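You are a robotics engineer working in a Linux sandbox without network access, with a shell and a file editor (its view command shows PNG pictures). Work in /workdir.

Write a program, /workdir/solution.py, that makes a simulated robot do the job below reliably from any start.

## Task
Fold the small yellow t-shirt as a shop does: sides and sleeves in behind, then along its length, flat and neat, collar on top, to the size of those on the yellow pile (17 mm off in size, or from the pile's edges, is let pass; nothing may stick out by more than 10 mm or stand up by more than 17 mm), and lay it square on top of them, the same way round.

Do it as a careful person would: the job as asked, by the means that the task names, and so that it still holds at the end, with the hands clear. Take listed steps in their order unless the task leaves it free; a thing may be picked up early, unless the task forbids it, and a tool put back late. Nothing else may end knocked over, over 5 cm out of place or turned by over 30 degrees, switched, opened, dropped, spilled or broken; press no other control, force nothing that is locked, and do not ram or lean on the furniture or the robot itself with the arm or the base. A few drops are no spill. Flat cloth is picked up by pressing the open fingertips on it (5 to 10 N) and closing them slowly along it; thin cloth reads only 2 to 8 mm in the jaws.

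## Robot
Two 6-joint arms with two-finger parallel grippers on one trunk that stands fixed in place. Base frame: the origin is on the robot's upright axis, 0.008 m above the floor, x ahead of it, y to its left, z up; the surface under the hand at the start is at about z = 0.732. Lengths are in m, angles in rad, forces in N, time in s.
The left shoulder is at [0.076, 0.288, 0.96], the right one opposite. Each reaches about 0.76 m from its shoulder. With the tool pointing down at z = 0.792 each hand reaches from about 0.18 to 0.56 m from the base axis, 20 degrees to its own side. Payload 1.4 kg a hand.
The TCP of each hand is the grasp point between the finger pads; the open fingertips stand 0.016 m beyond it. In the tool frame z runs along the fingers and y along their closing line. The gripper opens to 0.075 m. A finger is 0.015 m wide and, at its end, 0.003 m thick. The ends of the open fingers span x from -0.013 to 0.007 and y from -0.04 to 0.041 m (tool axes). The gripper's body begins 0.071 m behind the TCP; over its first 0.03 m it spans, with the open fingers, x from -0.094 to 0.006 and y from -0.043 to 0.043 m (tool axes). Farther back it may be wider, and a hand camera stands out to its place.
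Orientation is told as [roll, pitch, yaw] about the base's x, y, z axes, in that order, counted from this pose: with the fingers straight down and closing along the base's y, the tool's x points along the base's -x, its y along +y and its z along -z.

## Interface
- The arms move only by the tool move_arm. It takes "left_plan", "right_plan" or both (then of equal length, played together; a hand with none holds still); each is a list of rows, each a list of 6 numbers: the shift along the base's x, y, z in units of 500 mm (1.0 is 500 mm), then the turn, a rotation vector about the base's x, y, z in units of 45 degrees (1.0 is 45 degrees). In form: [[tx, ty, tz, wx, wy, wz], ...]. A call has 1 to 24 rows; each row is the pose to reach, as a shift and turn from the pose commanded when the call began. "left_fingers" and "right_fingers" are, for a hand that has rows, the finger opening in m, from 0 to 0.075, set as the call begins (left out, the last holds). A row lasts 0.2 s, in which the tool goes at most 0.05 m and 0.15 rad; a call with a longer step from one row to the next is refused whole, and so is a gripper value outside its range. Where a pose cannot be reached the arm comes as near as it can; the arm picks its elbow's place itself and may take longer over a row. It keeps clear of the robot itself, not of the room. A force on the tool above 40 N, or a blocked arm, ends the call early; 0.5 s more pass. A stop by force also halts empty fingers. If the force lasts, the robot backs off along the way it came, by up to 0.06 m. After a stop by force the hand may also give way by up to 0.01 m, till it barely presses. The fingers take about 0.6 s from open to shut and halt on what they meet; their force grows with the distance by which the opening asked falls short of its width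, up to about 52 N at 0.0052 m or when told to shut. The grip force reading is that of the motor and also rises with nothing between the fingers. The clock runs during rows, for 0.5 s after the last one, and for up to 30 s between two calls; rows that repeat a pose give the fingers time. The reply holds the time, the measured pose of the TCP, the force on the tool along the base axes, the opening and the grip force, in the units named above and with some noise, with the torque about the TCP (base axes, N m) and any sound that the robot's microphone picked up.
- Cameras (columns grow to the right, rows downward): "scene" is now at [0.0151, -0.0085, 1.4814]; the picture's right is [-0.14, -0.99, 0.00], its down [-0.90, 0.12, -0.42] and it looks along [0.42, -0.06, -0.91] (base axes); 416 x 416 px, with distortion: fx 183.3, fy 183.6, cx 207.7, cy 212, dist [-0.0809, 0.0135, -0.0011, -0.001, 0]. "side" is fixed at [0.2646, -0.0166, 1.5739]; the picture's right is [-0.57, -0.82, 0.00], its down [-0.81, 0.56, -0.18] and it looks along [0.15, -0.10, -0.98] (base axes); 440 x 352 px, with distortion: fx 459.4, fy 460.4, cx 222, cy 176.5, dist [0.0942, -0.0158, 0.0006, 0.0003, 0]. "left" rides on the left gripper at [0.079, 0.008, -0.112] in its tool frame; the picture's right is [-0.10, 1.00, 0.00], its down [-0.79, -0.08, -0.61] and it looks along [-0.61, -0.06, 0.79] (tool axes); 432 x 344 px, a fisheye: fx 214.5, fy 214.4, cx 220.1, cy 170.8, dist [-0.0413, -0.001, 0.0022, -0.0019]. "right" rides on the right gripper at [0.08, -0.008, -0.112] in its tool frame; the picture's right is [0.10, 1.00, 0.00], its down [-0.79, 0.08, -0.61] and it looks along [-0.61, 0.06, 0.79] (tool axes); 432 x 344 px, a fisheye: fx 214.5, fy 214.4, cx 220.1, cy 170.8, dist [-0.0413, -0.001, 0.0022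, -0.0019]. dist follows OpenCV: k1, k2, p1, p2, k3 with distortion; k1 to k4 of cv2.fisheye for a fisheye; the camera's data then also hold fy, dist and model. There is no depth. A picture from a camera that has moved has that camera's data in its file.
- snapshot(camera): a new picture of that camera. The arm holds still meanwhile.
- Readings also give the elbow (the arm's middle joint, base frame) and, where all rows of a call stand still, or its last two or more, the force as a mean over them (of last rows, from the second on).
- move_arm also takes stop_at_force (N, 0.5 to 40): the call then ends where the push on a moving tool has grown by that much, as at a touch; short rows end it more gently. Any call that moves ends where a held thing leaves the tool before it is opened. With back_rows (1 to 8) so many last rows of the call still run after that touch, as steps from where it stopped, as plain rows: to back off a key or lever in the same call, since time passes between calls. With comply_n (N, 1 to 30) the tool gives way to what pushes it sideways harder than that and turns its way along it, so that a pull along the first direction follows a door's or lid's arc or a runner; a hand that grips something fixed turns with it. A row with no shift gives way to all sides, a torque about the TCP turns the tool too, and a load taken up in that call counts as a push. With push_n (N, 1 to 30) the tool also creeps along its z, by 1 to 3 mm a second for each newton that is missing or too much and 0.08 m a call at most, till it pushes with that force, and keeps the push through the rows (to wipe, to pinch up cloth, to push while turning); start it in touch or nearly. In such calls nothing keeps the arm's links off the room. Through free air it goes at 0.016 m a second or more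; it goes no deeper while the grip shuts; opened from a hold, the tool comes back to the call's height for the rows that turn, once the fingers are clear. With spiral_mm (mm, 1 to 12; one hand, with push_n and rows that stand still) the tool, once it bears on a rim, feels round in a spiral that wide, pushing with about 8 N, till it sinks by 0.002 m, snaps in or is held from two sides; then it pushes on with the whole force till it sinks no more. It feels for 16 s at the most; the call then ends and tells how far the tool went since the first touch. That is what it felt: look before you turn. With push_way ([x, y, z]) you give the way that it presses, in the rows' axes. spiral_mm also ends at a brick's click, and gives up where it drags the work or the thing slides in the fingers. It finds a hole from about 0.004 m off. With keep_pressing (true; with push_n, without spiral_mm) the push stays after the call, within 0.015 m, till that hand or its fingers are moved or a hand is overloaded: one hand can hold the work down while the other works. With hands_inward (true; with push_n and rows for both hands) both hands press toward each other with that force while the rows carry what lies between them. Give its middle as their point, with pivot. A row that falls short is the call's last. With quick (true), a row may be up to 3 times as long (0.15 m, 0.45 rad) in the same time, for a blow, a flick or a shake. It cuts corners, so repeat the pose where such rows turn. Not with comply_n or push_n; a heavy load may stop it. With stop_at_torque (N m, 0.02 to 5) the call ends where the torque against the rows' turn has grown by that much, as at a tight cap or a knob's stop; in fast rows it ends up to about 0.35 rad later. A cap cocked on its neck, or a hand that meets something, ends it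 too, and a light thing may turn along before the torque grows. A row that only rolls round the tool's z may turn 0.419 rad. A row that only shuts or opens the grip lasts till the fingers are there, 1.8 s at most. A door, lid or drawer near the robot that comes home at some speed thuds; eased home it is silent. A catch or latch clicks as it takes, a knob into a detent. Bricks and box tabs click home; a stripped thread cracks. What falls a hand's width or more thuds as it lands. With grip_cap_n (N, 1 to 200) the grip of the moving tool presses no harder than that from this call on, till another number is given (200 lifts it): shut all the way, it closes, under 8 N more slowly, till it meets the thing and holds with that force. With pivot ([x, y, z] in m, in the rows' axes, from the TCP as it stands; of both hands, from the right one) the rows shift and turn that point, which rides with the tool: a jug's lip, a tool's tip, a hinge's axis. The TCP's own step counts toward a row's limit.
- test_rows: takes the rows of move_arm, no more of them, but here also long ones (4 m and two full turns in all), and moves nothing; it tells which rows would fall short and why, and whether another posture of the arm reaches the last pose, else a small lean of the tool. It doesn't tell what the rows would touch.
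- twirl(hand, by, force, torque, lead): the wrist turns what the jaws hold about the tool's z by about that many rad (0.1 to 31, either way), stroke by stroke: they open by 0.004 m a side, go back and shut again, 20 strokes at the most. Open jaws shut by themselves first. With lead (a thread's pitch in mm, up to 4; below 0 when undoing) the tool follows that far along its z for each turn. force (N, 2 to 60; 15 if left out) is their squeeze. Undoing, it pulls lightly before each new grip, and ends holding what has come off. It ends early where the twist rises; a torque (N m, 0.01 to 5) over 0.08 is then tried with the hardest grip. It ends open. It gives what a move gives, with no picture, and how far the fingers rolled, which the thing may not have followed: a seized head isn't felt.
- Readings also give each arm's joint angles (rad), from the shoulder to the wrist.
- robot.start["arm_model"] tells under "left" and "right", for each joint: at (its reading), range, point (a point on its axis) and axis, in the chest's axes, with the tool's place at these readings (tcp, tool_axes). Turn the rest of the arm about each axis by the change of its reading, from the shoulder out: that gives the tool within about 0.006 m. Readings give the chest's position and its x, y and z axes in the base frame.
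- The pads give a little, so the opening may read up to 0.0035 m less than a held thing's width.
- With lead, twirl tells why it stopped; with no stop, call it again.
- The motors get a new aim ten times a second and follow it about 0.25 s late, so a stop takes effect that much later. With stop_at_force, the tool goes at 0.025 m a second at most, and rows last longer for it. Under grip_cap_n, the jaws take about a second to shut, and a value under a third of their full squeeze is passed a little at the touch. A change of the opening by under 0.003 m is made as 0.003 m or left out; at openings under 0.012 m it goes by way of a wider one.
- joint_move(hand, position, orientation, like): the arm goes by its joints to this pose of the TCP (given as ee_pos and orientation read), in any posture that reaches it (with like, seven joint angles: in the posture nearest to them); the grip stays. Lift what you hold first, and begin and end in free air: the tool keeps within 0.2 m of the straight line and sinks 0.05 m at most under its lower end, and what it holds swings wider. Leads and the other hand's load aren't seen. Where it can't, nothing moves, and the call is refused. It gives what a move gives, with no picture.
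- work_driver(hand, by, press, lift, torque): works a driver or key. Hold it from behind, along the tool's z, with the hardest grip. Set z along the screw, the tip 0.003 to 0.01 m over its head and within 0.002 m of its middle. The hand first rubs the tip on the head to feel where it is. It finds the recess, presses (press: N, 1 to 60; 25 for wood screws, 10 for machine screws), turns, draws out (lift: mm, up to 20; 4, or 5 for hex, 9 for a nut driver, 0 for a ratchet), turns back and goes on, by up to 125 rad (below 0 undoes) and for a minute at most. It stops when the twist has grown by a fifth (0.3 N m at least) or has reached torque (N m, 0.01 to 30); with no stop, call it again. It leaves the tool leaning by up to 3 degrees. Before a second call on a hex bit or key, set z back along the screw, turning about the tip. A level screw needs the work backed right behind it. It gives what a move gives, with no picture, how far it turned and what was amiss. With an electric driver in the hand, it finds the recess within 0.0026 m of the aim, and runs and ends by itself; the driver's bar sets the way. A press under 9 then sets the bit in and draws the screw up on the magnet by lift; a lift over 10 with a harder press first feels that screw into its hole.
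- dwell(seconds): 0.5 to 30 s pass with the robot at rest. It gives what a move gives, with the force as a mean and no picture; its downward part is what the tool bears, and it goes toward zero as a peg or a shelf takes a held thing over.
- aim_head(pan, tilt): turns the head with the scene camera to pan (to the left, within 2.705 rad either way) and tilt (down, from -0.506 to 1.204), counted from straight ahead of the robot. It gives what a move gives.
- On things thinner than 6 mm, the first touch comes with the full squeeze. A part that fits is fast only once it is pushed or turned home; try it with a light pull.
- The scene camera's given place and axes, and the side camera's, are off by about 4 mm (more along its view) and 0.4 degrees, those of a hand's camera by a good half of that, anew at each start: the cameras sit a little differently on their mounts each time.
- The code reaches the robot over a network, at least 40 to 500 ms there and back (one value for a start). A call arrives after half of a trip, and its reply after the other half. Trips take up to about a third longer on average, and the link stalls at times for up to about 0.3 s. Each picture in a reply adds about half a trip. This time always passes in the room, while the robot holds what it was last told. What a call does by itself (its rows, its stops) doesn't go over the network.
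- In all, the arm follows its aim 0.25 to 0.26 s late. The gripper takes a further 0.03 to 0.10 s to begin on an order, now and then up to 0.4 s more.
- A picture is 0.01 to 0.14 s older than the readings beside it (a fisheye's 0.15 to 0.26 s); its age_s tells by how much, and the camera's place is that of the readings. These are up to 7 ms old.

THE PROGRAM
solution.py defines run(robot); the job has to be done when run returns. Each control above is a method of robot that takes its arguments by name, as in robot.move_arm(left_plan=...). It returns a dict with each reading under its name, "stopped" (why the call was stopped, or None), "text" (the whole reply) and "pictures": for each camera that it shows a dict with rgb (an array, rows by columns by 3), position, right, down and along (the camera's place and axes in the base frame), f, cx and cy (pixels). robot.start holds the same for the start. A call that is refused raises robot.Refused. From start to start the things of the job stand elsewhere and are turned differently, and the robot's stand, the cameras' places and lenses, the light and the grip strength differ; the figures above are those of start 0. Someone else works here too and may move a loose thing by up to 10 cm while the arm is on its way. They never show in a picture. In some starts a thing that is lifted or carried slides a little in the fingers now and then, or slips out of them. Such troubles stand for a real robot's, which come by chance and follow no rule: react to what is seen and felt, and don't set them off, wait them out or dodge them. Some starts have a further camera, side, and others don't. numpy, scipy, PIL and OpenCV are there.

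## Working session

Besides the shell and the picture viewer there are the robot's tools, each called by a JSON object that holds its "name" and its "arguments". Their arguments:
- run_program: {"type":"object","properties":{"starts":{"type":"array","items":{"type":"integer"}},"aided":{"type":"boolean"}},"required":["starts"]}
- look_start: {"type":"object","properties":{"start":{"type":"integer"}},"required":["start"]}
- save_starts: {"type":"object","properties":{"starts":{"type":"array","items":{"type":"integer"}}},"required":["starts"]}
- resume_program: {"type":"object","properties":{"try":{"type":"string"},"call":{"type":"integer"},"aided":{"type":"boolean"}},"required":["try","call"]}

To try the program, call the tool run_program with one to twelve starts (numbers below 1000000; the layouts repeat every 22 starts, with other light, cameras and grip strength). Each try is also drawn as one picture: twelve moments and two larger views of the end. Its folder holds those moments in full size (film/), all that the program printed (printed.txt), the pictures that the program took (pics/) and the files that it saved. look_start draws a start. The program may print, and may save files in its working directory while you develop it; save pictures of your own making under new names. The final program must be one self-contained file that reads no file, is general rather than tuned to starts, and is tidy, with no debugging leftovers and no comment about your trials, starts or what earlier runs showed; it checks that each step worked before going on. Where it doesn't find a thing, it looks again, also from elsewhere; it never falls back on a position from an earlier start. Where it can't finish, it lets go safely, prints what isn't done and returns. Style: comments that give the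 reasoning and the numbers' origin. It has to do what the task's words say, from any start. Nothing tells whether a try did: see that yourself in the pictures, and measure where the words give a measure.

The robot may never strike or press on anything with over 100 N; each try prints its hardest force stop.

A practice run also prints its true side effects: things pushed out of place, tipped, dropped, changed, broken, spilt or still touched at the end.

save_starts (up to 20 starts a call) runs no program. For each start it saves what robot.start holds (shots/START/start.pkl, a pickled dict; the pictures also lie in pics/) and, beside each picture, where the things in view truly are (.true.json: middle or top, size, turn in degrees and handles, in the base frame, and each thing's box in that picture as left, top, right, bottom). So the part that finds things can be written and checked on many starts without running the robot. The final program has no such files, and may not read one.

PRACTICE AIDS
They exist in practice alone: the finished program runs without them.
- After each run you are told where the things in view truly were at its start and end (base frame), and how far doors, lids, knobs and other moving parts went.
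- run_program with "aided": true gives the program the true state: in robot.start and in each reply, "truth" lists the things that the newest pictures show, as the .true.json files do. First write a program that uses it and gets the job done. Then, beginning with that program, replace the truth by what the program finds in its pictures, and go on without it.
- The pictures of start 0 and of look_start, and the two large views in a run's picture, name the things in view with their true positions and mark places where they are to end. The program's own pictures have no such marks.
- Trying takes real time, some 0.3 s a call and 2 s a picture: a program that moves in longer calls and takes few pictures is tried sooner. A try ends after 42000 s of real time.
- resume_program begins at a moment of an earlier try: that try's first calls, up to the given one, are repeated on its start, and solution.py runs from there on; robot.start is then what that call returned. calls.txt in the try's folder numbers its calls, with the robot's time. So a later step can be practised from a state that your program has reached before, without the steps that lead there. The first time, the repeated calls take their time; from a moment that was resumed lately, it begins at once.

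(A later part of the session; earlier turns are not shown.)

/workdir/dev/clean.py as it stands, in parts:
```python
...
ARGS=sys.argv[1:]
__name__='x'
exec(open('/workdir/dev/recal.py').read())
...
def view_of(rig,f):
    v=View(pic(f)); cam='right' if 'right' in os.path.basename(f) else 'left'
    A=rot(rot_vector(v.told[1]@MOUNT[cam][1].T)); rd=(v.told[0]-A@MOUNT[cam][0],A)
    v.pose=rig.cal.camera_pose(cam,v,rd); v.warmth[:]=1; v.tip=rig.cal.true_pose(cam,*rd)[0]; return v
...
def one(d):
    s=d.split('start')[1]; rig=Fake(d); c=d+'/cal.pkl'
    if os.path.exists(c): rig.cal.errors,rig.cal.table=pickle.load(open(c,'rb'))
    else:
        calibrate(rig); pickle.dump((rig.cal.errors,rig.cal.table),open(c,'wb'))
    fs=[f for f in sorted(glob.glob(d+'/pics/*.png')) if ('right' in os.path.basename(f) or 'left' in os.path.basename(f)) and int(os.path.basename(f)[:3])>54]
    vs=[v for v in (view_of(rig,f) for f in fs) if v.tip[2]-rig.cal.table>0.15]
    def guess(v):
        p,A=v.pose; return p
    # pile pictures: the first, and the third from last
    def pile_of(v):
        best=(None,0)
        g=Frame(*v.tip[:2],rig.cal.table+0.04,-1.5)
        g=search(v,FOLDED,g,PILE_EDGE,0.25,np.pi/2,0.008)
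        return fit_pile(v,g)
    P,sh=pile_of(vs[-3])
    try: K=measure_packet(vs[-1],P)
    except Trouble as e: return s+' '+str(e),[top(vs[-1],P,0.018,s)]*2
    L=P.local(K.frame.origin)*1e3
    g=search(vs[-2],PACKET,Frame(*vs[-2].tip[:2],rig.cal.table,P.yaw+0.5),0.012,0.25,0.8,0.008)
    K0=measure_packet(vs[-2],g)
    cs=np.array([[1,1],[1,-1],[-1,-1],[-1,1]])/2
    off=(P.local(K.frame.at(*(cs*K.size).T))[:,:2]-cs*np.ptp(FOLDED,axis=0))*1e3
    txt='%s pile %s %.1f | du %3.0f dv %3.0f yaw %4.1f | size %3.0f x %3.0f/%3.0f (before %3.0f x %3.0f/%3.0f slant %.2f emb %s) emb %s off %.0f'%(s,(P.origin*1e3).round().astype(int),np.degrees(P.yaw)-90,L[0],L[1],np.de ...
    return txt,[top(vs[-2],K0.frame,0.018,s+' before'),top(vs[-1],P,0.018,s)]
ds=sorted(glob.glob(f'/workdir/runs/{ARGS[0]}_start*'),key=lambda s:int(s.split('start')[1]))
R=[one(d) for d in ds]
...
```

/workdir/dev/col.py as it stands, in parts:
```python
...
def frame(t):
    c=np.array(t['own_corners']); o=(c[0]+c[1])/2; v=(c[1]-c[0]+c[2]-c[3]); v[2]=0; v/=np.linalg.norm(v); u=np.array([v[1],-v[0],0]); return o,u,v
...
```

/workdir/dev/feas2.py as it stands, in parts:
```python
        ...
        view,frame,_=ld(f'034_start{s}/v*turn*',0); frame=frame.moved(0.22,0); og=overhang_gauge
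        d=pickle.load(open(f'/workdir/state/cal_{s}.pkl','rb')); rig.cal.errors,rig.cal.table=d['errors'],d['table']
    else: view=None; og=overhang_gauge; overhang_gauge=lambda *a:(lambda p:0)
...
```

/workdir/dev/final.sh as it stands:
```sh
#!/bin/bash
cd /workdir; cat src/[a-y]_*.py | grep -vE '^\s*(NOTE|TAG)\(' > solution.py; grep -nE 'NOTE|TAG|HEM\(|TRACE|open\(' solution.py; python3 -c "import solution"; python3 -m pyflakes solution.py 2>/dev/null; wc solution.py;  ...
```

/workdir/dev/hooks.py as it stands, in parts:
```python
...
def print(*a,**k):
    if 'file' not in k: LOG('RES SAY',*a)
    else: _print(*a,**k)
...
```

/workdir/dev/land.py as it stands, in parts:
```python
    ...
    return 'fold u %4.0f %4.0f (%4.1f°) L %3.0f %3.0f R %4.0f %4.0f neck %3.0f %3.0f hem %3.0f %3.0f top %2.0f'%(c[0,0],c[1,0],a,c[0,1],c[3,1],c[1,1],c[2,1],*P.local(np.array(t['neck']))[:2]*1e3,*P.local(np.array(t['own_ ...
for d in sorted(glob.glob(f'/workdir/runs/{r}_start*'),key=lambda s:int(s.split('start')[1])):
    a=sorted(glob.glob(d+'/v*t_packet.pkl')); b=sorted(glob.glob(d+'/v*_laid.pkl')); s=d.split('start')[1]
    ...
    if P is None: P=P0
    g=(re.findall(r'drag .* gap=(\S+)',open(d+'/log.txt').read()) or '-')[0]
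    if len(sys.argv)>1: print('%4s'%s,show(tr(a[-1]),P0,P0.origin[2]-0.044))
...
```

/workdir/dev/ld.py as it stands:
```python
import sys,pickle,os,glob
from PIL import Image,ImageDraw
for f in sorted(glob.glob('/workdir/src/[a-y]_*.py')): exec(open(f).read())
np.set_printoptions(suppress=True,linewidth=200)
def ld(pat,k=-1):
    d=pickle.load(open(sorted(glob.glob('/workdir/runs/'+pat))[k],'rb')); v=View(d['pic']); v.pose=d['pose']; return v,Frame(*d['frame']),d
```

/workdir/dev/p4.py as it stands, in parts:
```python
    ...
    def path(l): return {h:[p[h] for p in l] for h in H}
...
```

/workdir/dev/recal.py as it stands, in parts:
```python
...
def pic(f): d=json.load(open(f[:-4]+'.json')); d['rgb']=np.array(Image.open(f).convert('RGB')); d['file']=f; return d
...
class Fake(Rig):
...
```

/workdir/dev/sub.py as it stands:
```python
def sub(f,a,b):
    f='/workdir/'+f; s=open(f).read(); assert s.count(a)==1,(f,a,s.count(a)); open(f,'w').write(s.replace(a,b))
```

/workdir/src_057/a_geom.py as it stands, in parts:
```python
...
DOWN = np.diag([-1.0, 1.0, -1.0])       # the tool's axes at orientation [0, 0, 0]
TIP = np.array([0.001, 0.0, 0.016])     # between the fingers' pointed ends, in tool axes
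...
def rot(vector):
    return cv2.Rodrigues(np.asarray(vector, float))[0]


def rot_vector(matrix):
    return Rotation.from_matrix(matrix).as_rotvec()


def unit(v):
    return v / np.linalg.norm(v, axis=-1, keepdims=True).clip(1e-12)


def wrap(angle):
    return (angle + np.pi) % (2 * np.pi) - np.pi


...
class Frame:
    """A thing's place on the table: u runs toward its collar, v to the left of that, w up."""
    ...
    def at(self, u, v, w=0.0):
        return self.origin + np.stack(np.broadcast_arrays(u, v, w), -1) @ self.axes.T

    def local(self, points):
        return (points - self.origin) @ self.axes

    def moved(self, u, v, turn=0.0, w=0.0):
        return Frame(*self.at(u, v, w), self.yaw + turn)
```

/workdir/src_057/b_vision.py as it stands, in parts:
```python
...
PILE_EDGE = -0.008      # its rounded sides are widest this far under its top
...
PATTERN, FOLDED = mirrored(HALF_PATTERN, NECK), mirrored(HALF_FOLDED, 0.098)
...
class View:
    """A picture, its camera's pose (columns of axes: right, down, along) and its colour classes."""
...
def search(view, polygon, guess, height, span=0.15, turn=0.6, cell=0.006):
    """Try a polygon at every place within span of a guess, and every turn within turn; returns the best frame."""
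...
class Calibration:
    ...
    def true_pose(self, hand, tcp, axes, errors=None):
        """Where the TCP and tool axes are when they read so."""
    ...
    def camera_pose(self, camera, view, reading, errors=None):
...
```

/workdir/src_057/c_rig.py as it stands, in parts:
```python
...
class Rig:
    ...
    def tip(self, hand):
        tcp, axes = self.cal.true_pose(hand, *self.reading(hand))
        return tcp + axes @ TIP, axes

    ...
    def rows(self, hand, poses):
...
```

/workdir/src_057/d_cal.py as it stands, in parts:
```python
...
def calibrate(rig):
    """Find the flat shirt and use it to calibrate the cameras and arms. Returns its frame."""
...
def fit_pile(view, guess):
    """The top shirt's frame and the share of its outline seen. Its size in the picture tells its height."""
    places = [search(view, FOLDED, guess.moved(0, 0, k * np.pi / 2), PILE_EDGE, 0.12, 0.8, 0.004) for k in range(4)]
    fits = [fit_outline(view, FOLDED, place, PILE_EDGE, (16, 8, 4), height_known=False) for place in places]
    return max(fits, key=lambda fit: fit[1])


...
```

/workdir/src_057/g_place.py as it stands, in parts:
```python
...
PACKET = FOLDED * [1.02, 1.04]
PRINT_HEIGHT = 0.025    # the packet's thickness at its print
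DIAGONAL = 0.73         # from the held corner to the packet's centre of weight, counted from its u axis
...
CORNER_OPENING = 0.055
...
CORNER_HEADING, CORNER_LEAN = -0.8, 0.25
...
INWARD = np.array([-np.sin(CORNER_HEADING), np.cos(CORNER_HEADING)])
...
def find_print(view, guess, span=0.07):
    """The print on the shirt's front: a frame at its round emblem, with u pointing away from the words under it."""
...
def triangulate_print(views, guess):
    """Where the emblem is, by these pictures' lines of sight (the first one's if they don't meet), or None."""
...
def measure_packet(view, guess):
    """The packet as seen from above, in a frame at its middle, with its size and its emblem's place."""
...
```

```bash
cd /workdir && RUN=050 python3 dev/land.py; RUN=055 python3 dev/land.py; python3 - <<'EOF'
import pickle,glob
f=sorted(glob.glob('/workdir/runs/055_start26/v*_laid.pkl'))[-1]
for t in pickle.load(open(f,'rb'))['truth']: print(t)
EOF
```

```text
  22 fold u -105 -107 (-0.7°) L  80  92 R  -84  -94 neck 105  -1 hem  81  74 top 32 gap 8.0 pile [0 0] 0
  23 fold u -109 -111 (-0.9°) L  83  86 R  -82  -90 neck 107  -3 hem  76  63 top 29 gap 6.5 pile [0 0] 0
  24 fold u -104 -104 (-0.1°) L  88  91 R  -83  -86 neck 119   1 hem  71  62 top 32 gap 6.8 pile [-3 -6] -1
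  25 fold u -109 -108 ( 0.3°) L  79  88 R  -82  -82 neck 109   2 hem  73  77 top 32 gap 7.6 pile [0 0] 0
  27 fold u -108 -108 (-0.1°) L  91  96 R  -77  -91 neck 103   3 hem  75  71 top 35 gap 5.9 pile [0 0] 0
  29 fold u -109 -110 (-0.3°) L  85  93 R  -80  -86 neck 105   1 hem  69  67 top 36 gap 6.8 pile [0 0] 0
  31 fold u -107 -108 (-0.3°) L  93  99 R  -81  -93 neck 105  -3 hem  73  65 top 33 gap 6.6 pile [0 0] 0
  32 fold u -107 -112 (-1.8°) L  85  98 R  -74  -98 neck 111 -15 hem  73  67 top 31 gap 6.5 pile [0 0] 0
  33 fold u -107 -108 (-0.4°) L  77  89 R  -84  -54 neck 108   1 hem  74  52 top 32 gap 6.4 pile [ 0 -1] -1
  34 fold u -108 -112 (-1.2°) L  85  92 R  -76  -90 neck 105   1 hem  74  65 top 34 gap 6.0 pile [0 0] 0
  36 fold u -119 -109 ( 3.3°) L  87  98 R  -82  -75 neck 105   4 hem  70  62 top 31 gap 6.3 pile [0 0] 0
  37 fold u -105 -110 (-1.7°) L  83  95 R  -77  -93 neck 107   1 hem  70  61 top 33 gap 6.5 pile [-1 -1] -1
  26 fold u -101  -98 ( 0.8°) L  83  90 R  -98  -91 neck 119  -6 hem  72  65 top 32 gap 6.0 pile [ 0 -1] 0
  28 fold u -105 -114 (-2.8°) L  91  92 R  -79 -102 neck 104  -3 hem  73  66 top 31 gap 5.3 pile [0 0] 0
  30 fold u -113 -108 ( 2.0°) L  84 104 R  -78  -80 neck 105   8 hem  70  72 top 35 gap 5.9 pile [0 0] 0
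  35 fold u -106 -105 ( 0.6°) L  79  95 R  -82  -83 neck 106   5 hem  93  73 top 33 gap 5.3 pile [0 0] -1
  38 fold u -115  -97 ( 6.3°) L  83  97 R  -86  -85 neck 109   4 hem  64  75 top 34 gap 5.5 pile [0 0] 0
  39 fold u -102  -95 ( 2.4°) L  89  97 R  -78  -81 neck 114   4 hem  84  79 top 32 gap 6.4 pile [0 0] 0
  40 fold u -106 -106 ( 0.0°) L  82  94 R  -82  -92 neck 100   3 hem  85  72 top 32 gap 6.6 pile [0 0] 0
  42 fold u -101 -103 (-0.9°) L  81  89 R  -89 -100 neck 109  -4 hem  86  74 top 34 gap 7.0 pile [0 0] 0
  43 fold u -109 -108 ( 0.5°) L  85  90 R  -76  -92 neck 104  -5 hem  74  72 top 32 gap 5.8 pile [0 0] 0
  45 fold u -105 -105 ( 0.2°) L  81  92 R  -79  -96 neck 111   0 hem  73  59 top 32 gap 5.9 pile [0 0] 0
  59 fold u -103 -105 (-0.7°) L  77  94 R  -84  -93 neck 105   1 hem  85  69 top 30 gap 7.3 pile [0 0] 0
 283 fold u -104 -108 (-1.5°) L  81  86 R  -78  -99 neck 112  -6 hem  69  71 top 35 gap 7.8 pile [ 1 -1] 0
{'name': 'small yellow t-shirt', 'centre': [0.367, -0.498, 0.8], 'corners': [[0.264, -0.413, 0.793], [0.276, -0.594, 0.803], [0.48, -0.576, 0.792], [0.469, -0.396, 0.795]], 'top_z': 0.82, 'own_corners': [[0.44, -0.478, 0.795], [0.437, -0.545, 0.793], [0.376, -0.492, 0.793], [0.427, -0.528, 0.807]], 'lies_open': 0.29, 'neck': [0.488, -0.491, 0.787]}
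{'name': 'folded yellow t-shirt', 'centre': [0.369, -0.491, 0.778], 'size': [0.189, 0.229, 0.021], 'yaw': -87.0, 'tilt': 0, 'foot_top_z': [0.768, 0.788]}
{'name': 'folded yellow t-shirt', 'centre': [0.381, -0.483, 0.757], 'size': [0.189, 0.229, 0.021], 'yaw': -90.0, 'tilt': 0, 'foot_top_z': [0.744, 0.769]}
```

```bash
cd /workdir && cat > dev/steer.py <<'EOF'
"""steer.py RUN...: hitch and emblem tracks of the draw, for clean and dev tries -> /tmp/steer.pkl"""
import sys
RUNS=sys.argv[1:]
src=open('/workdir/dev/clean.py').read().split("ds=sorted")[0]
exec(src)
def NOTE(*a): pass
def one(d):
    s=d.split('start')[1]; rig=Fake(d); c=d+'/cal.pkl'; dev=os.path.exists(d+'/log.txt')
    if dev: q=pickle.load(open(f'/workdir/state/cal_{s}.pkl','rb')); rig.cal.errors,rig.cal.table=q['errors'],q['table']
    elif os.path.exists(c): rig.cal.errors,rig.cal.table=pickle.load(open(c,'rb'))
    else: calibrate(rig); pickle.dump((rig.cal.errors,rig.cal.table),open(c,'wb'))
    fs=sorted(glob.glob(d+'/pics/*.png'))
    hand=[(k,view_of(rig,f)) for k,f in enumerate(fs) if k>len(fs)-40 and 'scene' not in f and 'side' not in f]
    high=[(k,v) for k,v in hand if v.tip[2]-rig.cal.table>0.17 and v.tip[0]>0.17]
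    low=[(k,v) for k,v in hand if v.tip[2]-rig.cal.table<0.125 and 'scene' in fs[min(k+1,len(fs)-1)]]
    pre=[v for k,v in high if k<low[0][0]]; end=high[-1][1]
    v=pre[-2]; P,sh=fit_pile(v,search(v,FOLDED,Frame(*v.tip[:2],rig.cal.table+0.04,-1.5),PILE_EDGE,0.25,np.pi/2,0.008))
    v=pre[-1]; K0=measure_packet(v,search(v,PACKET,Frame(*P.at(0.15,0.25)[:2],rig.cal.table,P.yaw+0.6),0.012,0.12,0.6,0.008))
    K=measure_packet(end,P)
    grip=-0.97*np.array([K0.length,K0.widths[0]])/2+INWARD*(CORNER_OPENING/2*np.cos(CORNER_LEAN)-0.006)
    T=P.moved(0,0,DIAGONAL); home,target=(T.local(P.at(*x))[:2] for x in(grip,K0.emblem)); rows=[]; views=[]
    for k,v in low:
        v=view_of(rig,fs[k]); v.warmth=View(v.lens).warmth
        A=rot(rot_vector(v.told[1]@MOUNT['right'][1].T)); tcp,ax=rig.cal.true_pose('right',v.told[0]-A@MOUNT['right'][0],A); tip=tcp+ax@TIP
        turn=wrap(Rotation.from_matrix(ax@DOWN).as_euler('ZXY')[0]-CORNER_HEADING-P.yaw)
        w=View(pic(fs[k+1])); w.pose=rig.cal.camera_pose('scene',w,None)
        h=T.local(tip); g=T.moved(*h[:2],turn-DIAGONAL).moved(*(K0.emblem-grip),w=PRINT_HEIGHT)
        e=triangulate_print([v,w],g); f=find_print(v,g)
        if e is None: continue
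        rows.append([*(h[:2]-home)*1e3,h[2]*1e3,np.degrees(turn),*(T.local(e)[:2]-target)*1e3,T.local(e)[2]*1e3,np.degrees(wrap(f.yaw-P.yaw)) if f else np.nan]); views.append((v,w))
    E=find_print(end,P.moved(0,0,w=PRINT_HEIGHT))
    fin=[*(T.local(E.origin)[:2]-target)*1e3,np.degrees(wrap(E.yaw-P.yaw)),*T.local(K.frame.origin)[:2]*1e3,np.degrees(wrap(K.frame.yaw-P.yaw))]
    E0=find_print(pre[-1],K0.frame.moved(0,0,w=PRINT_HEIGHT))
    return dict(name=d.split('/')[-1],rows=np.array(rows),fin=np.array(fin),yaw0=np.degrees(wrap(E0.yaw-K0.frame.yaw)),start=np.array([*T.local(K0.frame.origin)[:2]*1e3,np.degrees(wrap(K0.frame.yaw-P.yaw))]),P=P,K0=K0,K=K,views=views,end=end,grip=grip,arm=target-home)
if RUNS:
  out=[]
  for r in RUNS:
    for d in sorted(glob.glob(f'/workdir/runs/{r}_start*'),key=lambda s:int(s.split('start')[1])):
        try: o=one(d)
        except Exception as e: print(d,repr(e)); continue
        out.append(o); print(o['name'],' '.join('%3.0f:%3.0f/%3.0f'%(x[4],x[1],x[5]) for x in o['rows']),'| emb %3.0f %3.0f %4.1f out %3.0f %3.0f %4.1f'%tuple(o['fin']),'y0 %.1f'%o['yaw0'])
  pickle.dump(out,open('/tmp/steer.pkl','wb'))
EOF
sed -i "s/^__name__='x'/__name__='x'/" dev/clean.py; sed -i "s/^exec(src)$/exec(src); __name__='__main__'\nfor c in (Frame,View,Piece): c.__module__='__main__'/" dev/steer.py; time python3 dev/steer.py 057 055 050
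```

```text
057_start2200 102:-30/ -6  69:-28/ -9  40:-30/-15  12:  1/ -2   5: 12/  2  -8: -8/ -7 | emb  -5  -9 -2.5 out  -2  -9 -1.7 y0 -2.4
057_start2201  85:-30/ 23  80:-97/-19  66:-116/-40  37:-112/-48   9:-52/-21  -9: 10/  9 | emb  -8   8 -2.5 out  -1   8 -1.8 y0 0.6
057_start2202  99:-24/  2  77:-47/-18  47:-35/-18  16:-20/-13   4: -4/ -6  -7:  1/ -4 | emb  -3  -4 -4.0 out  -2  -4 -1.1 y0 -4.2
057_start2203  99:-32/-11  71:-20/ -7  41:-25/-12  13:-14/-10   3: 11/  0  -8: -5/ -5 | emb  -4  -6 -1.7 out  -2  -5 -1.2 y0 -4.7
057_start2204 101:-30/ -5  74:-33/-12  42:-27/-14  14:  2/ -2   2: 13/  3  -7: -7/ -5 | emb  -6  -5 -5.1 out  -2  -2  1.1 y0 -8.0
057_start2205 100:-32/ -7  75:-32/ -9  48:-37/-15  20:-27/-13   4: -2/ -4  -7: -5/ -5 | emb  -6  -4 -2.6 out  -3  -3  1.5 y0 -5.8
057_start2206  95:-27/ 17  84:-81/-21  59:-82/-34  25:-45/-17   4:-35/-12 -11:  1/  5 | emb -12   1 -3.2 out  -4   4 -0.6 y0 -4.6
057_start2207 101:-31/  8  83:-67/-20  55:-62/-26  23:-44/-22   2: -7/ -6  -7: -5/ -5 | emb  -6  -7 -4.6 out  -3  -7 -1.6 y0 -4.8
057_start2208 100:-32/ -7  71:-32/-16  41:  2/  1  13:-18/-10   5:  4/ -1  -9: -8/ -6 | emb  -6  -8 -2.8 out  -1  -7 -1.6 y0 -3.6
057_start2209  95:-33/  2  73:-60/-19  47:-55/-24  17:-15/ -7   4: -6/ -3  -8: -3/ -1 | emb  -3  -2 -4.1 out   2  -2  1.0 y0 -6.6
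057_start2210 100:-28/  8  78:-64/-11  56:-87/-30  29:-84/-38   3:-17/-13  -8:-17/-13 | emb  -5 -14 -7.4 out  -0 -12 -2.2 y0 -9.7
055_start26 101:-25/ 12  84:-70/-16  61:-81/-31  30:-72/-35   3: -2/ -7  -4:-13/-10 | emb  -1 -11 -1.8 out   0 -11  0.3 y0 -6.7
055_start28  95:-16/ 19  84:-79/-22  61:-79/-35  27:-33/-12   7:-36/-13  -7:  4/  4 | emb  -7  -2 -5.5 out  -2  -1 -4.0 y0 0.9
055_start30  96:-28/ -1  73:-46/-17  44:-39/-19  12: -6/ -2  -7: -2/ -1 | emb  -2   1 -3.1 out   3   4  2.4 y0 -3.8
055_start35 101:-26/ 18  85:-80/-11  70:-113/-36  46:-126/-54  19:-63/-31   4:-11/ -9  -2:-13/ -8  -8: -9/ -6 | emb  -3  -6  0.3 out   1  -2  2.1 y0 -5.0
055_start38  96:-26/ 11  82:-77/-21  57:-83/-35  25:-53/-26   5: -2/ -3  -6: -8/ -4 | emb  -2  -4 -1.2 out   5  -1  3.3 y0 -6.7
055_start39  91:-24/ 17  79:-88/-28  53:-88/-37  22:-47/-24   6:  3/ -0  -6: -9/ -4 | emb   1  -4 -3.2 out   6  -5  0.5 y0 -4.8
055_start40  96:-22/  3  75:-52/-24  44:-27/-17  17: 11/  3   5: -9/ -6  -7:  4/ -1 | emb  -4  -2 -1.0 out  -0  -1  1.8 y0 -0.5
055_start42 101:-24/ 10  83:-67/-19  56:-68/-26  31:-75/-36   5:-16/-12  -7:-10/ -9 | emb  -4 -10 -1.7 out  -0  -7 -0.7 y0 -4.0
055_start43  95:-26/ -5  72:-44/-22  39: -8/ -6  13:  7/  3  -7: -3/ -3 | emb  -2  -4 -3.8 out  -1  -3 -0.6 y0 -3.5
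055_start45  91:-25/ 28  91:-99/-16  72:-119/-35  50:-131/-53  14:-79/-36 -10: -2/ -1 | emb  -7  -4 -2.8 out   2  -4 -0.5 y0 1.4
055_start59  97:-19/ 16  83:-74/-20  59:-84/-33  28:-74/-36   4:-15/-11  -6: -7/ -8 | emb  -4  -8 -0.2 out   0  -6  0.5 y0 1.6
055_start283 101:-25/ 14  93:-75/-21  58:-67/-24  32:-77/-34   3:-29/-17  -7: -5/ -7 | emb  -4  -7 -3.9 out   1  -8 -1.8 y0 -2.5
050_start22 101:-38/ -3  76:-49/-19  44:-37/-17  14:-17/ -9   4: -4/ -3  -7: -5/ -4 | emb  -5  -4 -0.4 out   1  -2  0.9 y0 -0.5
050_start23  93:-36/ 26  84:-94/ -9  65:-110/-28  46:-133/-51  18:-88/-39 -14: -1/  1 | emb  -8  -1 -4.2 out  -1  -3 -0.9 y0 -1.6
050_start24  98:-38/  0  75:-62/-19  48:-65/-29  13:-34/-19  -9: -9/-10 | emb  -5 -10 -1.6 out  -2  -6 -1.2 y0 1.0
050_start25 104:-42/ -3  80:-54/-19  48:-40/-20  17: -6/ -5   5:  5/ -0  -7: -6/ -3 | emb  -4  -6 -1.3 out  -1  -5 -0.1 y0 -3.4
050_start27 101:-41/ -1  78:-62/-23  47:-46/-21  15:-27/-12   6:-22/ -9  -8:  1/  3 | emb  -5  -0 -2.8 out  -1   0  0.5 y0 -5.7
050_start29 106:-41/ -6  81:-44/-18  48:-24/-14  17: 10/  4   5: -5/ -1  -7:  1/  1 | emb  -4  -2 -6.4 out  -2  -1  0.0 y0 -7.1
050_start31 102:-42/ -8  77:-46/-23  45: -7/ -7  17: 27/ 10   7:  3/  0  -6: -2/ -3 | emb  -5  -3 -1.9 out  -1  -3  0.4 y0 -3.9
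050_start32 101:-37/-11  72:-28/-17  41: 10/  2  13:  7/  3  -6: -5/ -4 | emb  -4  -5 -4.9 out  -1  -6 -1.6 y0 -6.9
050_start33 104:-42/ -2  81:-60/-20  50:-43/-19  19:-18/-11   5: 16/  3  -6:-14/ -7  -7: -7/ -5 | emb  -6  -7 -2.3 out  -3  -3 -1.3 y0 -1.6
050_start34 105:-42/ -9  77:-38/-18  46: -8/ -8  17: 29/ 13   5:  2/  2  -5: -1/  1 | emb  -2  -2 -2.4 out   1  -1  0.1 y0 -2.1
050_start36 102:-36/  6  85:-69/-23  54:-55/-27  20:-18/ -8   6:-18/ -6  -9:  3/  6 | emb  -6   1  2.6 out  -1   2  2.5 y0 -0.7
050_start37 103:-41/ -3  77:-52/-20  44:-31/-16  14: -5/ -4   4:  6/  1  -7: -6/ -3 | emb  -5  -3 -3.0 out  -1  -6 -1.3 y0 -3.3
real	0m25.797s
user	0m21.076s
sys	0m3.196s
```

```bash
cd /workdir && cat > dev/sfit.py <<'EOF'
exec(open('/workdir/dev/ld.py').read())
from scipy.optimize import least_squares
D=pickle.load(open('/tmp/steer.pkl','rb'))
def e(t): return np.array([np.cos(t),np.sin(t)])
def advance(state,h1,a,b,w,drift):
    """state: axle xy, hitch xy, play (signed lateral shear between the fingers and the body)"""
    ax,h0,play=state; n=12
    for s in np.arange(1,n+1)/n:
        h=h0+s*(h1-h0); d=unit(ax-h); lat=np.array([-d[1],d[0]]); dl=(h1-h0)@lat/n; df=-(h1-h0)@d/n
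        play=np.clip(play+0.5*dl,-w,w)*np.exp(-max(df,0)/40)
        body=h-play*lat; d=unit(ax-body); new=body+(a+b)*d
        ax=new+np.array([0,drift(ax[0]-a,ax[1])*np.linalg.norm(new-ax)])
    d=unit(ax-body); return (ax,h1,play),body+b*d
def predict(o,a,w,d0,d1,d2):
    R=o['rows']; H,E=R[:,:2]-[o['arm'][0]*1e3,0],R[:,4:6]; b=np.linalg.norm(E-H,axis=1); out=[]; play=0
    for k in range(len(R)-1):
        d=unit(E[k]-H[k]); body=H[k]-play*np.array([-d[1],d[0]]); ax=E[k]+a*unit(E[k]-body)
        along=E[k,0]+7+100*(d[0]-1); step=np.clip(along-12 if along>20 else along,0,28); st=(ax,H[k],play)
        for h in (H[k+1]+0.7*step*e(np.radians(R[k+1,3])),H[k+1]): st,em=advance(st,h,a,b[k],w,lambda x,y:d0+d1*x/100+d2*y/50)
        d=unit(em-h); out.append((E[k+1]-em)@[-d[1],d[0]])
    return np.array(out)
if __name__=='__main__':
    r=least_squares(lambda p:np.concatenate([predict(o,*p) for o in D]),[90,2,0,0,0],loss='soft_l1'); print(r.x.round(2),r.fun.std())
    for o in D:
        q=least_squares(lambda p:np.append(predict(o,p[0],*r.x[1:]),(p[0]-r.x[0])/30),[90]); print(o['name'],predict(o,*r.x).round(0),q.x.round(0),q.fun[:-1].round(0))
EOF
python3 dev/sfit.py
```

```text
[76.32  1.01  0.13 -0.38 -0.09] 2.1616952847932955
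057_start2200 [ 3.  0. -2. -2. -0.] [71.] [ 4.  0. -2. -2. -1.]
057_start2201 [ 4. -1.  1.  2.  1.] [77.] [ 4. -1.  1.  2.  1.]
057_start2202 [-2. -0. -0. -1. -1.] [75.] [-2. -0. -0. -1. -1.]
057_start2203 [ 3.  1. -2. -2.  0.] [74.] [ 4.  1. -2. -2.  0.]
057_start2204 [ 1. -0. -2. -1. -0.] [67.] [ 2.  0. -1. -1. -1.]
057_start2205 [ 4.  1.  0. -2. -0.] [82.] [ 4.  1.  0. -2. -0.]
057_start2206 [-3. -3.  6.  3.  2.] [111.] [ 0. -4.  2.  2. -1.]
057_start2207 [-1. -0.  1. -1.  0.] [77.] [-1. -0.  1. -1.  0.]
057_start2208 [-2.  3. -1. -2. -1.] [84.] [-2.  2. -1. -3. -1.]
057_start2209 [ 1. -1.  1.  0.  0.] [79.] [ 1. -1.  1. -0.  0.]
057_start2210 [ 6.  1. -1. -3. -0.] [53.] [ 5.  1.  0.  1. -0.]
055_start26 [ 1. -0. -0. -2.  1.] [64.] [-0.  0.  0. -0.  0.]
055_start28 [-3. -5.  7.  2. -0.] [100.] [-0. -6.  4.  2. -2.]
055_start30 [-1.  0.  2. -2.] [97.] [-0. -0.  0. -2.]
055_start35 [ 9.  4.  1. -3. -1.  1.  0.] [58.] [7. 3. 2. 2. 3. 0. 1.]
055_start38 [ 1. -1.  1.  0. -0.] [76.] [ 1. -1.  1.  0. -0.]
055_start39 [-1.  1. -3.  1. -0.] [74.] [-1.  1. -2.  1. -0.]
055_start40 [-5. -1.  1. -1. -2.] [83.] [-5. -2.  0. -0. -3.]
055_start42 [ 0.  3. -1. -2. -0.] [71.] [-0.  3. -1. -1. -0.]
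055_start43 [-2.  1.  1. -2.] [93.] [-2. -1.  0. -2.]
055_start45 [2. 3. 1. 0. 1.] [77.] [2. 3. 0. 0. 1.]
055_start59 [-0.  1.  1. -1. -1.] [72.] [-1.  1.  1. -1. -1.]
055_start283 [-5.  4.  2. -1. -1.] [91.] [-4.  3.  1. -3. -2.]
050_start22 [-2.  2.  1. -0. -1.] [92.] [-2.  1.  0. -1. -1.]
050_start23 [ 5.  1. -0. -2.  2.] [70.] [ 4.  1. -0. -1.  3.]
050_start24 [ 1. -1. -0. -2.] [64.] [ 0. -0.  1. -1.]
050_start25 [-2. -1.  0. -1.  1.] [72.] [-1. -0.  1. -1.  1.]
050_start27 [-3.  1.  3.  1.  1.] [112.] [-2. -1.  2.  1. -0.]
050_start29 [-3.  0.  2.  1. -1.] [78.] [-3.  0.  2.  1. -1.]
050_start31 [-6.  0.  0. -0. -2.] [75.] [-6.  0.  0. -0. -2.]
050_start32 [-4.  2.  0. -2.] [81.] [-4.  2.  0. -2.]
050_start33 [-1.  1. -1. -2.  2. -1.] [61.] [-1.  2.  0. -1.  1. -1.]
050_start34 [-3. -0.  1.  1. -1.] [73.] [-3. -0.  2.  0. -1.]
050_start36 [-4. -2.  5.  2.  2.] [111.] [-3. -4.  2.  2.  0.]
050_start37 [-3.  1.  0.  0.  0.] [77.] [-3.  1.  0.  0.  1.]
```

```bash
cd /workdir && cat > dev/ssim.py <<'EOF'
src=open('/workdir/dev/sfit.py').read().split("if __name__")[0]; exec(src)
def sim(o,rng,law,A):
    a=np.clip(rng.normal(80,15),50,115); b=113.; B=A+110; R=o['rows']; arm=o['arm'][0]*1e3
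    h=R[0,:2]-[arm,0]; E=R[0,4:6].copy(); b=np.linalg.norm(E-h); st=(E+a*unit(E-h),h,0.); swings=0; mx=0
    for k in range(12):
        m=E+rng.normal(0,0.7,2); askew=np.arcsin(np.clip((m[1]-h[1])/arm,-.9,.9)); along,aside=m+[8.5,0]+A*(e(askew)-e(0))
        if along<4 and abs(askew)<0.025: break
        step,turn=law(along,aside,askew); swings+=abs(turn-askew); mx=max(mx,turn)
        sw=h+B*(e(askew)-e(turn))-0.3*step*e(turn); h=sw-0.7*step*e(turn); nz=rng.normal(0,0.25 if along>85 else 0.1)
        for x in (sw,h): st,E=advance(st,x,a,b,1.0,lambda x,y:0.13-0.38*x/100-0.09*y/50+nz)
    return E[0]+8.5,E[1],k,swings,mx
def mk(lead,L,last,big=28,fin=20,tm=0.8):
    def law(along,aside,askew):
        step=np.clip(along-last if along>fin else along,0,big)
        return step,np.clip(np.arctan2(aside,max(along-lead,L)),-tm,tm)*(along>fin)
    return law
for A,args in [(100,(15,42,12)),(80,(15,42,12)),(80,(15,30,12)),(80,(30,42,12)),(80,(30,30,12)),(80,(40,30,12)),(80,(30,30,4,20,8)),(80,(40,30,4,20,8)),(80,(40,25,4,20,8)),(80,(30,22,4,20,8)),(70,(30,22,4,20,8)),(80,(25,20,4,16,8)),(80,(35,20,4,16,8)),(80,(30,25,4,24,8))]:
    rng=np.random.default_rng(0); X=np.array([sim(o,rng,mk(*args),A) for o in D[:23] for _ in range(8)])
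    print(A,args,'along %.1f±%.1f  aside %.1f±%.1f  p98 %.1f steps %.1f swings %.2f max %.2f'%(X[:,0].mean(),X[:,0].std(),X[:,1].mean(),X[:,1].std(),np.percentile(abs(X[:,1]-X[:,1].mean()),98),*X[:,2:].mean(0)))
EOF
time python3 dev/ssim.py
```

```text
100 (15, 42, 12) along 0.1±0.7  aside 2.0±4.4  p98 11.5 steps 5.1 swings 0.58 max 0.41
80 (15, 42, 12) along 0.0±0.7  aside 4.9±5.3  p98 16.0 steps 5.2 swings 0.48 max 0.35
80 (15, 30, 12) along 0.0±0.7  aside 4.6±4.5  p98 10.5 steps 5.2 swings 0.52 max 0.35
80 (30, 42, 12) along 0.1±0.7  aside 4.3±4.5  p98 12.0 steps 5.2 swings 0.60 max 0.40
80 (30, 30, 12) along -0.0±0.7  aside 4.0±4.1  p98 10.9 steps 5.2 swings 0.65 max 0.40
80 (40, 30, 12) along 0.0±0.7  aside 4.1±4.1  p98 11.6 steps 5.2 swings 0.79 max 0.45
80 (30, 30, 4, 20, 8) along 1.8±10.7  aside 4.4±8.2  p98 20.3 steps 7.0 swings 0.88 max 0.42
80 (40, 30, 4, 20, 8) along 1.1±7.1  aside 4.1±7.2  p98 16.6 steps 6.9 swings 0.94 max 0.45
80 (40, 25, 4, 20, 8) along 5.7±20.1  aside 5.5±13.0  p98 52.6 steps 7.2 swings 1.52 max 0.48
80 (30, 22, 4, 20, 8) along 3.6±15.6  aside 3.2±12.0  p98 52.8 steps 7.2 swings 1.23 max 0.43
70 (30, 22, 4, 20, 8) along 6.7±19.8  aside 1.3±15.4  p98 53.2 steps 7.5 swings 1.53 max 0.43
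80 (25, 20, 4, 16, 8) along 4.9±16.7  aside 3.7±8.1  p98 20.7 steps 8.4 swings 1.22 max 0.44
80 (35, 20, 4, 16, 8) along 8.9±23.3  aside 3.1±13.5  p98 53.5 steps 8.6 swings 1.69 max 0.49
80 (30, 25, 4, 24, 8) along 2.1±11.0  aside 4.9±9.0  p98 22.1 steps 6.3 swings 1.02 max 0.42
real	0m11.061s
user	0m10.321s
sys	0m0.861s
```

```bash
cd /workdir && python3 - <<'EOF'
s=open('dev/ssim.py').read()
s=s.replace("exec(src)","""exec(src.replace("new=body+(a+b)*d\\n","new=body+min(a+b,np.linalg.norm(ax-body))*d\\n"))""")
s=s.split("for A,args in")[0]+'''
def mk2(lead,L,last,fin,dog,dead=0,look=9):
    def law(along,aside,askew):
        step=np.clip(along-last if along>fin else along,0,28)
        turn=np.clip(np.arctan2(aside,max(along-lead,L)),-.8,.8) if along>fin else np.clip(np.arctan2(aside,dog),-.4,.4)*(along>7 and abs(aside)>dead)
        if askew-turn>look and along>7: step*=0.3
        return step,turn
    return law
for A,args in [(100,(15,42,12,20,1e9)),(100,(15,42,12,20,42)),(100,(15,42,12,20,25,3)),(100,(15,42,12,20,20,3)),(100,(15,42,16,24,25,3)),(100,(15,42,12,20,1e9,0,0.2)),(100,(15,42,12,20,25,3,0.2)),(100,(25,42,12,20,25,3)),(100,(25,36,12,20,25,3)),(100,(25,36,12,20,36)),(100,(30,32,12,20,32)),(90,(30,32,12,20,32)),(90,(30,32,12,20,25,3)),(90,(30,32,16,24,25,3)),(100,(30,36,16,24,25,3)),(100,(30,36,16,24,25,3,0.2))]:
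    rng=np.random.default_rng(0); X=np.array([sim(o,rng,mk2(*args),A) for o in D[:23] for _ in range(16)])
    print(A,args,'along %.1f±%.1f  aside %.1f±%.1f  p98 %.1f steps %.1f swings %.2f max %.2f'%(X[:,0].mean(),X[:,0].std(),X[:,1].mean(),X[:,1].std(),np.percentile(abs(X[:,1]-X[:,1].mean()),98),*X[:,2:].mean(0)))
'''
open('dev/ssim.py','w').write(s)
EOF
time python3 dev/ssim.py
```

```text
100 (15, 42, 12, 20, 1000000000.0) along -0.0±0.7  aside 2.3±4.7  p98 12.4 steps 5.2 swings 0.58 max 0.41
100 (15, 42, 12, 20, 42) along -0.2±0.7  aside 2.6±3.5  p98 8.6 steps 5.9 swings 0.65 max 0.41
100 (15, 42, 12, 20, 25, 3) along -0.1±1.0  aside 2.5±2.9  p98 7.4 steps 5.9 swings 0.75 max 0.41
100 (15, 42, 12, 20, 20, 3) along -0.1±1.1  aside 2.4±3.0  p98 7.9 steps 5.9 swings 0.79 max 0.41
100 (15, 42, 16, 24, 25, 3) along -0.0±0.9  aside 2.5±3.2  p98 8.3 steps 5.6 swings 0.73 max 0.41
100 (15, 42, 12, 20, 1000000000.0, 0, 0.2) along -0.0±0.7  aside 3.0±4.0  p98 10.4 steps 5.6 swings 0.63 max 0.41
100 (15, 42, 12, 20, 25, 3, 0.2) along -0.0±0.9  aside 2.7±3.0  p98 7.8 steps 6.3 swings 0.75 max 0.41
100 (25, 42, 12, 20, 25, 3) along -0.1±0.9  aside 2.2±2.7  p98 6.7 steps 5.8 swings 0.83 max 0.45
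100 (25, 36, 12, 20, 25, 3) along -0.2±0.9  aside 2.0±2.6  p98 6.8 steps 5.8 swings 0.87 max 0.45
100 (25, 36, 12, 20, 36) along -0.2±0.7  aside 2.4±3.0  p98 7.5 steps 6.0 swings 0.81 max 0.45
100 (30, 32, 12, 20, 32) along -0.2±0.7  aside 2.6±3.0  p98 7.5 steps 6.0 swings 0.93 max 0.47
90 (30, 32, 12, 20, 32) along -0.2±0.7  aside 3.4±3.0  p98 7.8 steps 6.0 swings 0.83 max 0.44
90 (30, 32, 12, 20, 25, 3) along 0.0±0.7  aside 2.9±3.2  p98 8.3 steps 5.7 swings 0.83 max 0.44
90 (30, 32, 16, 24, 25, 3) along -0.0±0.7  aside 3.1±3.2  p98 8.5 steps 5.6 swings 0.82 max 0.44
100 (30, 36, 16, 24, 25, 3) along -0.1±0.9  aside 2.6±2.9  p98 8.3 steps 5.8 swings 0.92 max 0.47
100 (30, 36, 16, 24, 25, 3, 0.2) along 0.0±0.8  aside 3.7±3.8  p98 10.9 steps 6.3 swings 0.94 max 0.47
real	0m22.321s
user	0m21.728s
sys	0m0.730s
```

```bash
cd /workdir && python3 - <<'EOF'
s=open('dev/ssim.py').read()
s=s.split("for A,args in")[0]+'''
def mk3(c,k,last=12,fin=20):
    def law(along,aside,askew):
        return np.clip(along-last if along>fin else along,0,28),np.clip(np.arctan2(aside,c+k*along),-.8,.8)*(along>7)
    return law
for A,args in [(100,(18,.5)),(100,(14,.5)),(100,(14,.6)),(100,(18,.4)),(100,(22,.4)),(100,(10,.6)),(90,(14,.5)),(100,(14,.5,14,22))]:
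    rng=np.random.default_rng(0); X=np.array([sim(o,rng,mk3(*args),A) for o in D[:23] for _ in range(16)])
    print(A,args,'along %.1f±%.1f  aside %.1f±%.1f  p98 %.1f steps %.1f swings %.2f max %.2f'%(X[:,0].mean(),X[:,0].std(),X[:,1].mean(),X[:,1].std(),np.percentile(abs(X[:,1]-X[:,1].mean()),98),*X[:,2:].mean(0)))
'''
open('dev/ssim.py','w').write(s)
EOF
python3 dev/ssim.py; sed -n 10,30p src/g_place.py; sed -n 178,202p src/g_place.py
```

```text
100 (18, 0.5) along -0.1±0.8  aside 2.9±3.1  p98 8.5 steps 6.1 swings 0.88 max 0.48
100 (14, 0.5) along -0.1±0.9  aside 2.9±3.1  p98 9.1 steps 6.1 swings 1.00 max 0.50
100 (14, 0.6) along -0.1±0.8  aside 2.7±3.1  p98 9.2 steps 6.1 swings 0.84 max 0.45
100 (18, 0.4) along -0.1±0.9  aside 3.0±3.1  p98 8.1 steps 6.1 swings 1.08 max 0.53
100 (22, 0.4) along -0.1±0.8  aside 2.8±2.9  p98 7.8 steps 6.0 swings 0.93 max 0.51
100 (10, 0.6) along -0.1±1.2  aside 3.0±3.5  p98 10.0 steps 6.2 swings 1.02 max 0.47
90 (14, 0.5) along -0.1±0.7  aside 3.0±3.0  p98 8.1 steps 6.1 swings 0.92 max 0.47
100 (14, 0.5, 14, 22) along -0.1±1.0  aside 3.0±3.3  p98 9.8 steps 6.1 swings 1.00 max 0.50
PRINT_HEIGHT = 0.025    # the packet's thickness at its print
DIAGONAL = 0.73         # from the held corner to the packet's centre of weight, counted from its u axis
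# Drawn by a corner, the packet follows like a trailer whose axle lies on that diagonal,
# this far behind the packet's middle and behind the fingers.
AXLE, DRAWBAR = 0.1, 0.21
# Straight along the diagonal it would hook over the pile's corner like a cap, and take the top shirt along.
SLANT = 0.4
SIDESLIP = 0.005        # climbing the pile, it slips toward that corner by about so much
# Cloth pulled round the pile's edge grips it like a rope on a capstan. So the fingers start high, and come down
# by this slope to the packet's own thickness over the pile.
DRAW_SLOPE, DRAW_HEIGHT = 0.3, 0.02
CORNER_OPENING = 0.055
# The jaws close along the diagonal. They lean so that one fingertip meets the table as the other meets the packet.
CORNER_HEADING, CORNER_LEAN = -0.8, 0.25
CORNER_GIVE = np.array([0.2, 0.75, 0.1])        # at this pinch only the pitch may be far off
INWARD = np.array([-np.sin(CORNER_HEADING), np.cos(CORNER_HEADING)])
# The upper half, with the print, creeps toward the fingers and to their right, ahead of the packet's outline.
CREEP = np.array([0.0085, 0.0015])
TOLERANCE = 0.017       # from the task


    else:
        path = [corner_pose(rig, place(hitch, turn), DRAW_HEIGHT)]
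    for _ in range(2 * TRIES):
        if not carry(rig, path, step=0.017):
            return place(track.local(rig.tip("right")[0])[:2], turn), False
        guess = place(hitch, turn).moved(*(emblem - grip), w=PRINT_HEIGHT)
        seen = triangulate_print([rig.look("right"), rig.look()], guess)
        # Unseen, the print is taken to follow the fingers; the pinch has gathered 15 mm of the cloth between them.
        middle = (track.local(guess.origin) - [0.015, 0, 0] if seen is None else track.local(seen))[:2] - target
        askew = np.arcsin(np.clip((middle[1] - hitch[1] + home[1]) / (target[0] - home[0]), -0.9, 0.9))
        along, aside = middle + CREEP + AXLE * (drawbar(askew) - drawbar(0.0))
        NOTE("at", np.array([along, aside]) * 1e3, np.degrees(askew))
        if along < 0.004 and abs(askew) < 0.025:
            break
        # The axle is led to its line 15 mm before the goal; the rest of the way goes to swinging the packet square.
        step = np.clip(along - 0.012 if along > 0.02 else along, 0.0, 0.028)
        turn = np.clip(np.arctan2(aside, max(along - 0.015, 0.042)), -0.8, 0.8) * (along > 0.02)
        swung = hitch + DRAWBAR * (drawbar(askew) - drawbar(turn)) - 0.3 * step * drawbar(turn)
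        hitch = swung - 0.7 * step * drawbar(turn)
        height = DRAW_HEIGHT + DRAW_SLOPE * max(along - step, 0.0)
        path = [corner_pose(rig, place(spot, turn), height) for spot in (swung, hitch)]
    return place(hitch, turn), True


def lay_on_pile(rig, frame):
```

```bash
cd /workdir && python3 - <<'EOF'
s=open('dev/ssim.py').read()
s=s.split("for A,args in")[0]+'''
def mk4(c,k,last=12,fin=20):
    def law(along,aside,askew):
        return np.clip(along-last if along>fin else along,0,28),np.clip(np.arctan2(aside,max(c,k*along)),-.8,.8)*(along>7)
    return law
for A,args in [(100,(28,.75)),(100,(30,.8)),(100,(28,.85)),(100,(32,.75)),(95,(30,.8))]:
    rng=np.random.default_rng(0); X=np.array([sim(o,rng,mk4(*args),A) for o in D[:23] for _ in range(16)])
    print(A,args,'along %.1f±%.1f  aside %.1f±%.1f  p98 %.1f steps %.1f swings %.2f max %.2f'%(X[:,0].mean(),X[:,0].std(),X[:,1].mean(),X[:,1].std(),np.percentile(abs(X[:,1]-X[:,1].mean()),98),*X[:,2:].mean(0)))
'''
open('dev/ssim.py','w').write(s)
exec(open('dev/sub.py').read())
sub('src/g_place.py','''# The upper half, with the print, creeps toward the fingers and to their right, ahead of the packet's outline.
CREEP = np.array([0.0085, 0.0015])
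''','''# The upper half, with the print, creeps toward the fingers, ahead of the packet's outline.
CREEP = np.array([0.007, 0.0])
''')
sub('src/g_place.py','''        # The axle is led to its line 15 mm before the goal; the rest of the way goes to swinging the packet square.
''','''        # The axle is steered for its line three quarters of the way ahead. A last step of 12 mm is kept
        # for the error that is left then, and at the goal the packet is swung square.
''')
sub('src/g_place.py','np.arctan2(aside, max(along - 0.015, 0.042)), -0.8, 0.8) * (along > 0.02)','np.arctan2(aside, max(0.75 * along, 0.03)), -0.8, 0.8) * (along > 0.007)')
EOF
python3 dev/ssim.py; dev/final.sh; rm -rf src_058; cp -r src src_058; diff solution_057.py solution.py
```

```text
100 (28, 0.75) along -0.2±0.9  aside 2.6±3.1  p98 7.8 steps 6.0 swings 0.81 max 0.45
100 (30, 0.8) along -0.2±0.9  aside 2.4±3.0  p98 6.8 steps 6.0 swings 0.75 max 0.43
100 (28, 0.85) along -0.1±0.9  aside 2.3±3.2  p98 8.4 steps 6.0 swings 0.70 max 0.41
100 (32, 0.75) along -0.2±0.8  aside 2.4±2.7  p98 6.5 steps 6.0 swings 0.79 max 0.45
95 (30, 0.8) along -0.2±0.7  aside 2.6±3.2  p98 7.6 steps 6.0 swings 0.69 max 0.41
 1505 10241 77496 solution.py
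1254,1255c1254,1255
< # The upper half, with the print, creeps toward the fingers and to their right, ahead of the packet's outline.
< CREEP = np.array([0.0085, 0.0015])
---
> # The upper half, with the print, creeps toward the fingers, ahead of the packet's outline.
> CREEP = np.array([0.007, 0.0])
1412c1412,1413
<         # The axle is led to its line 15 mm before the goal; the rest of the way goes to swinging the packet square.
---
>         # The axle is steered for its line three quarters of the way ahead. A last step of 12 mm is kept
>         # for the error that is left then, and at the goal the packet is swung square.
1414c1415
<         turn = np.clip(np.arctan2(aside, max(along - 0.015, 0.042)), -0.8, 0.8) * (along > 0.02)
---
>         turn = np.clip(np.arctan2(aside, max(0.75 * along, 0.03)), -0.8, 0.8) * (along > 0.007)
```

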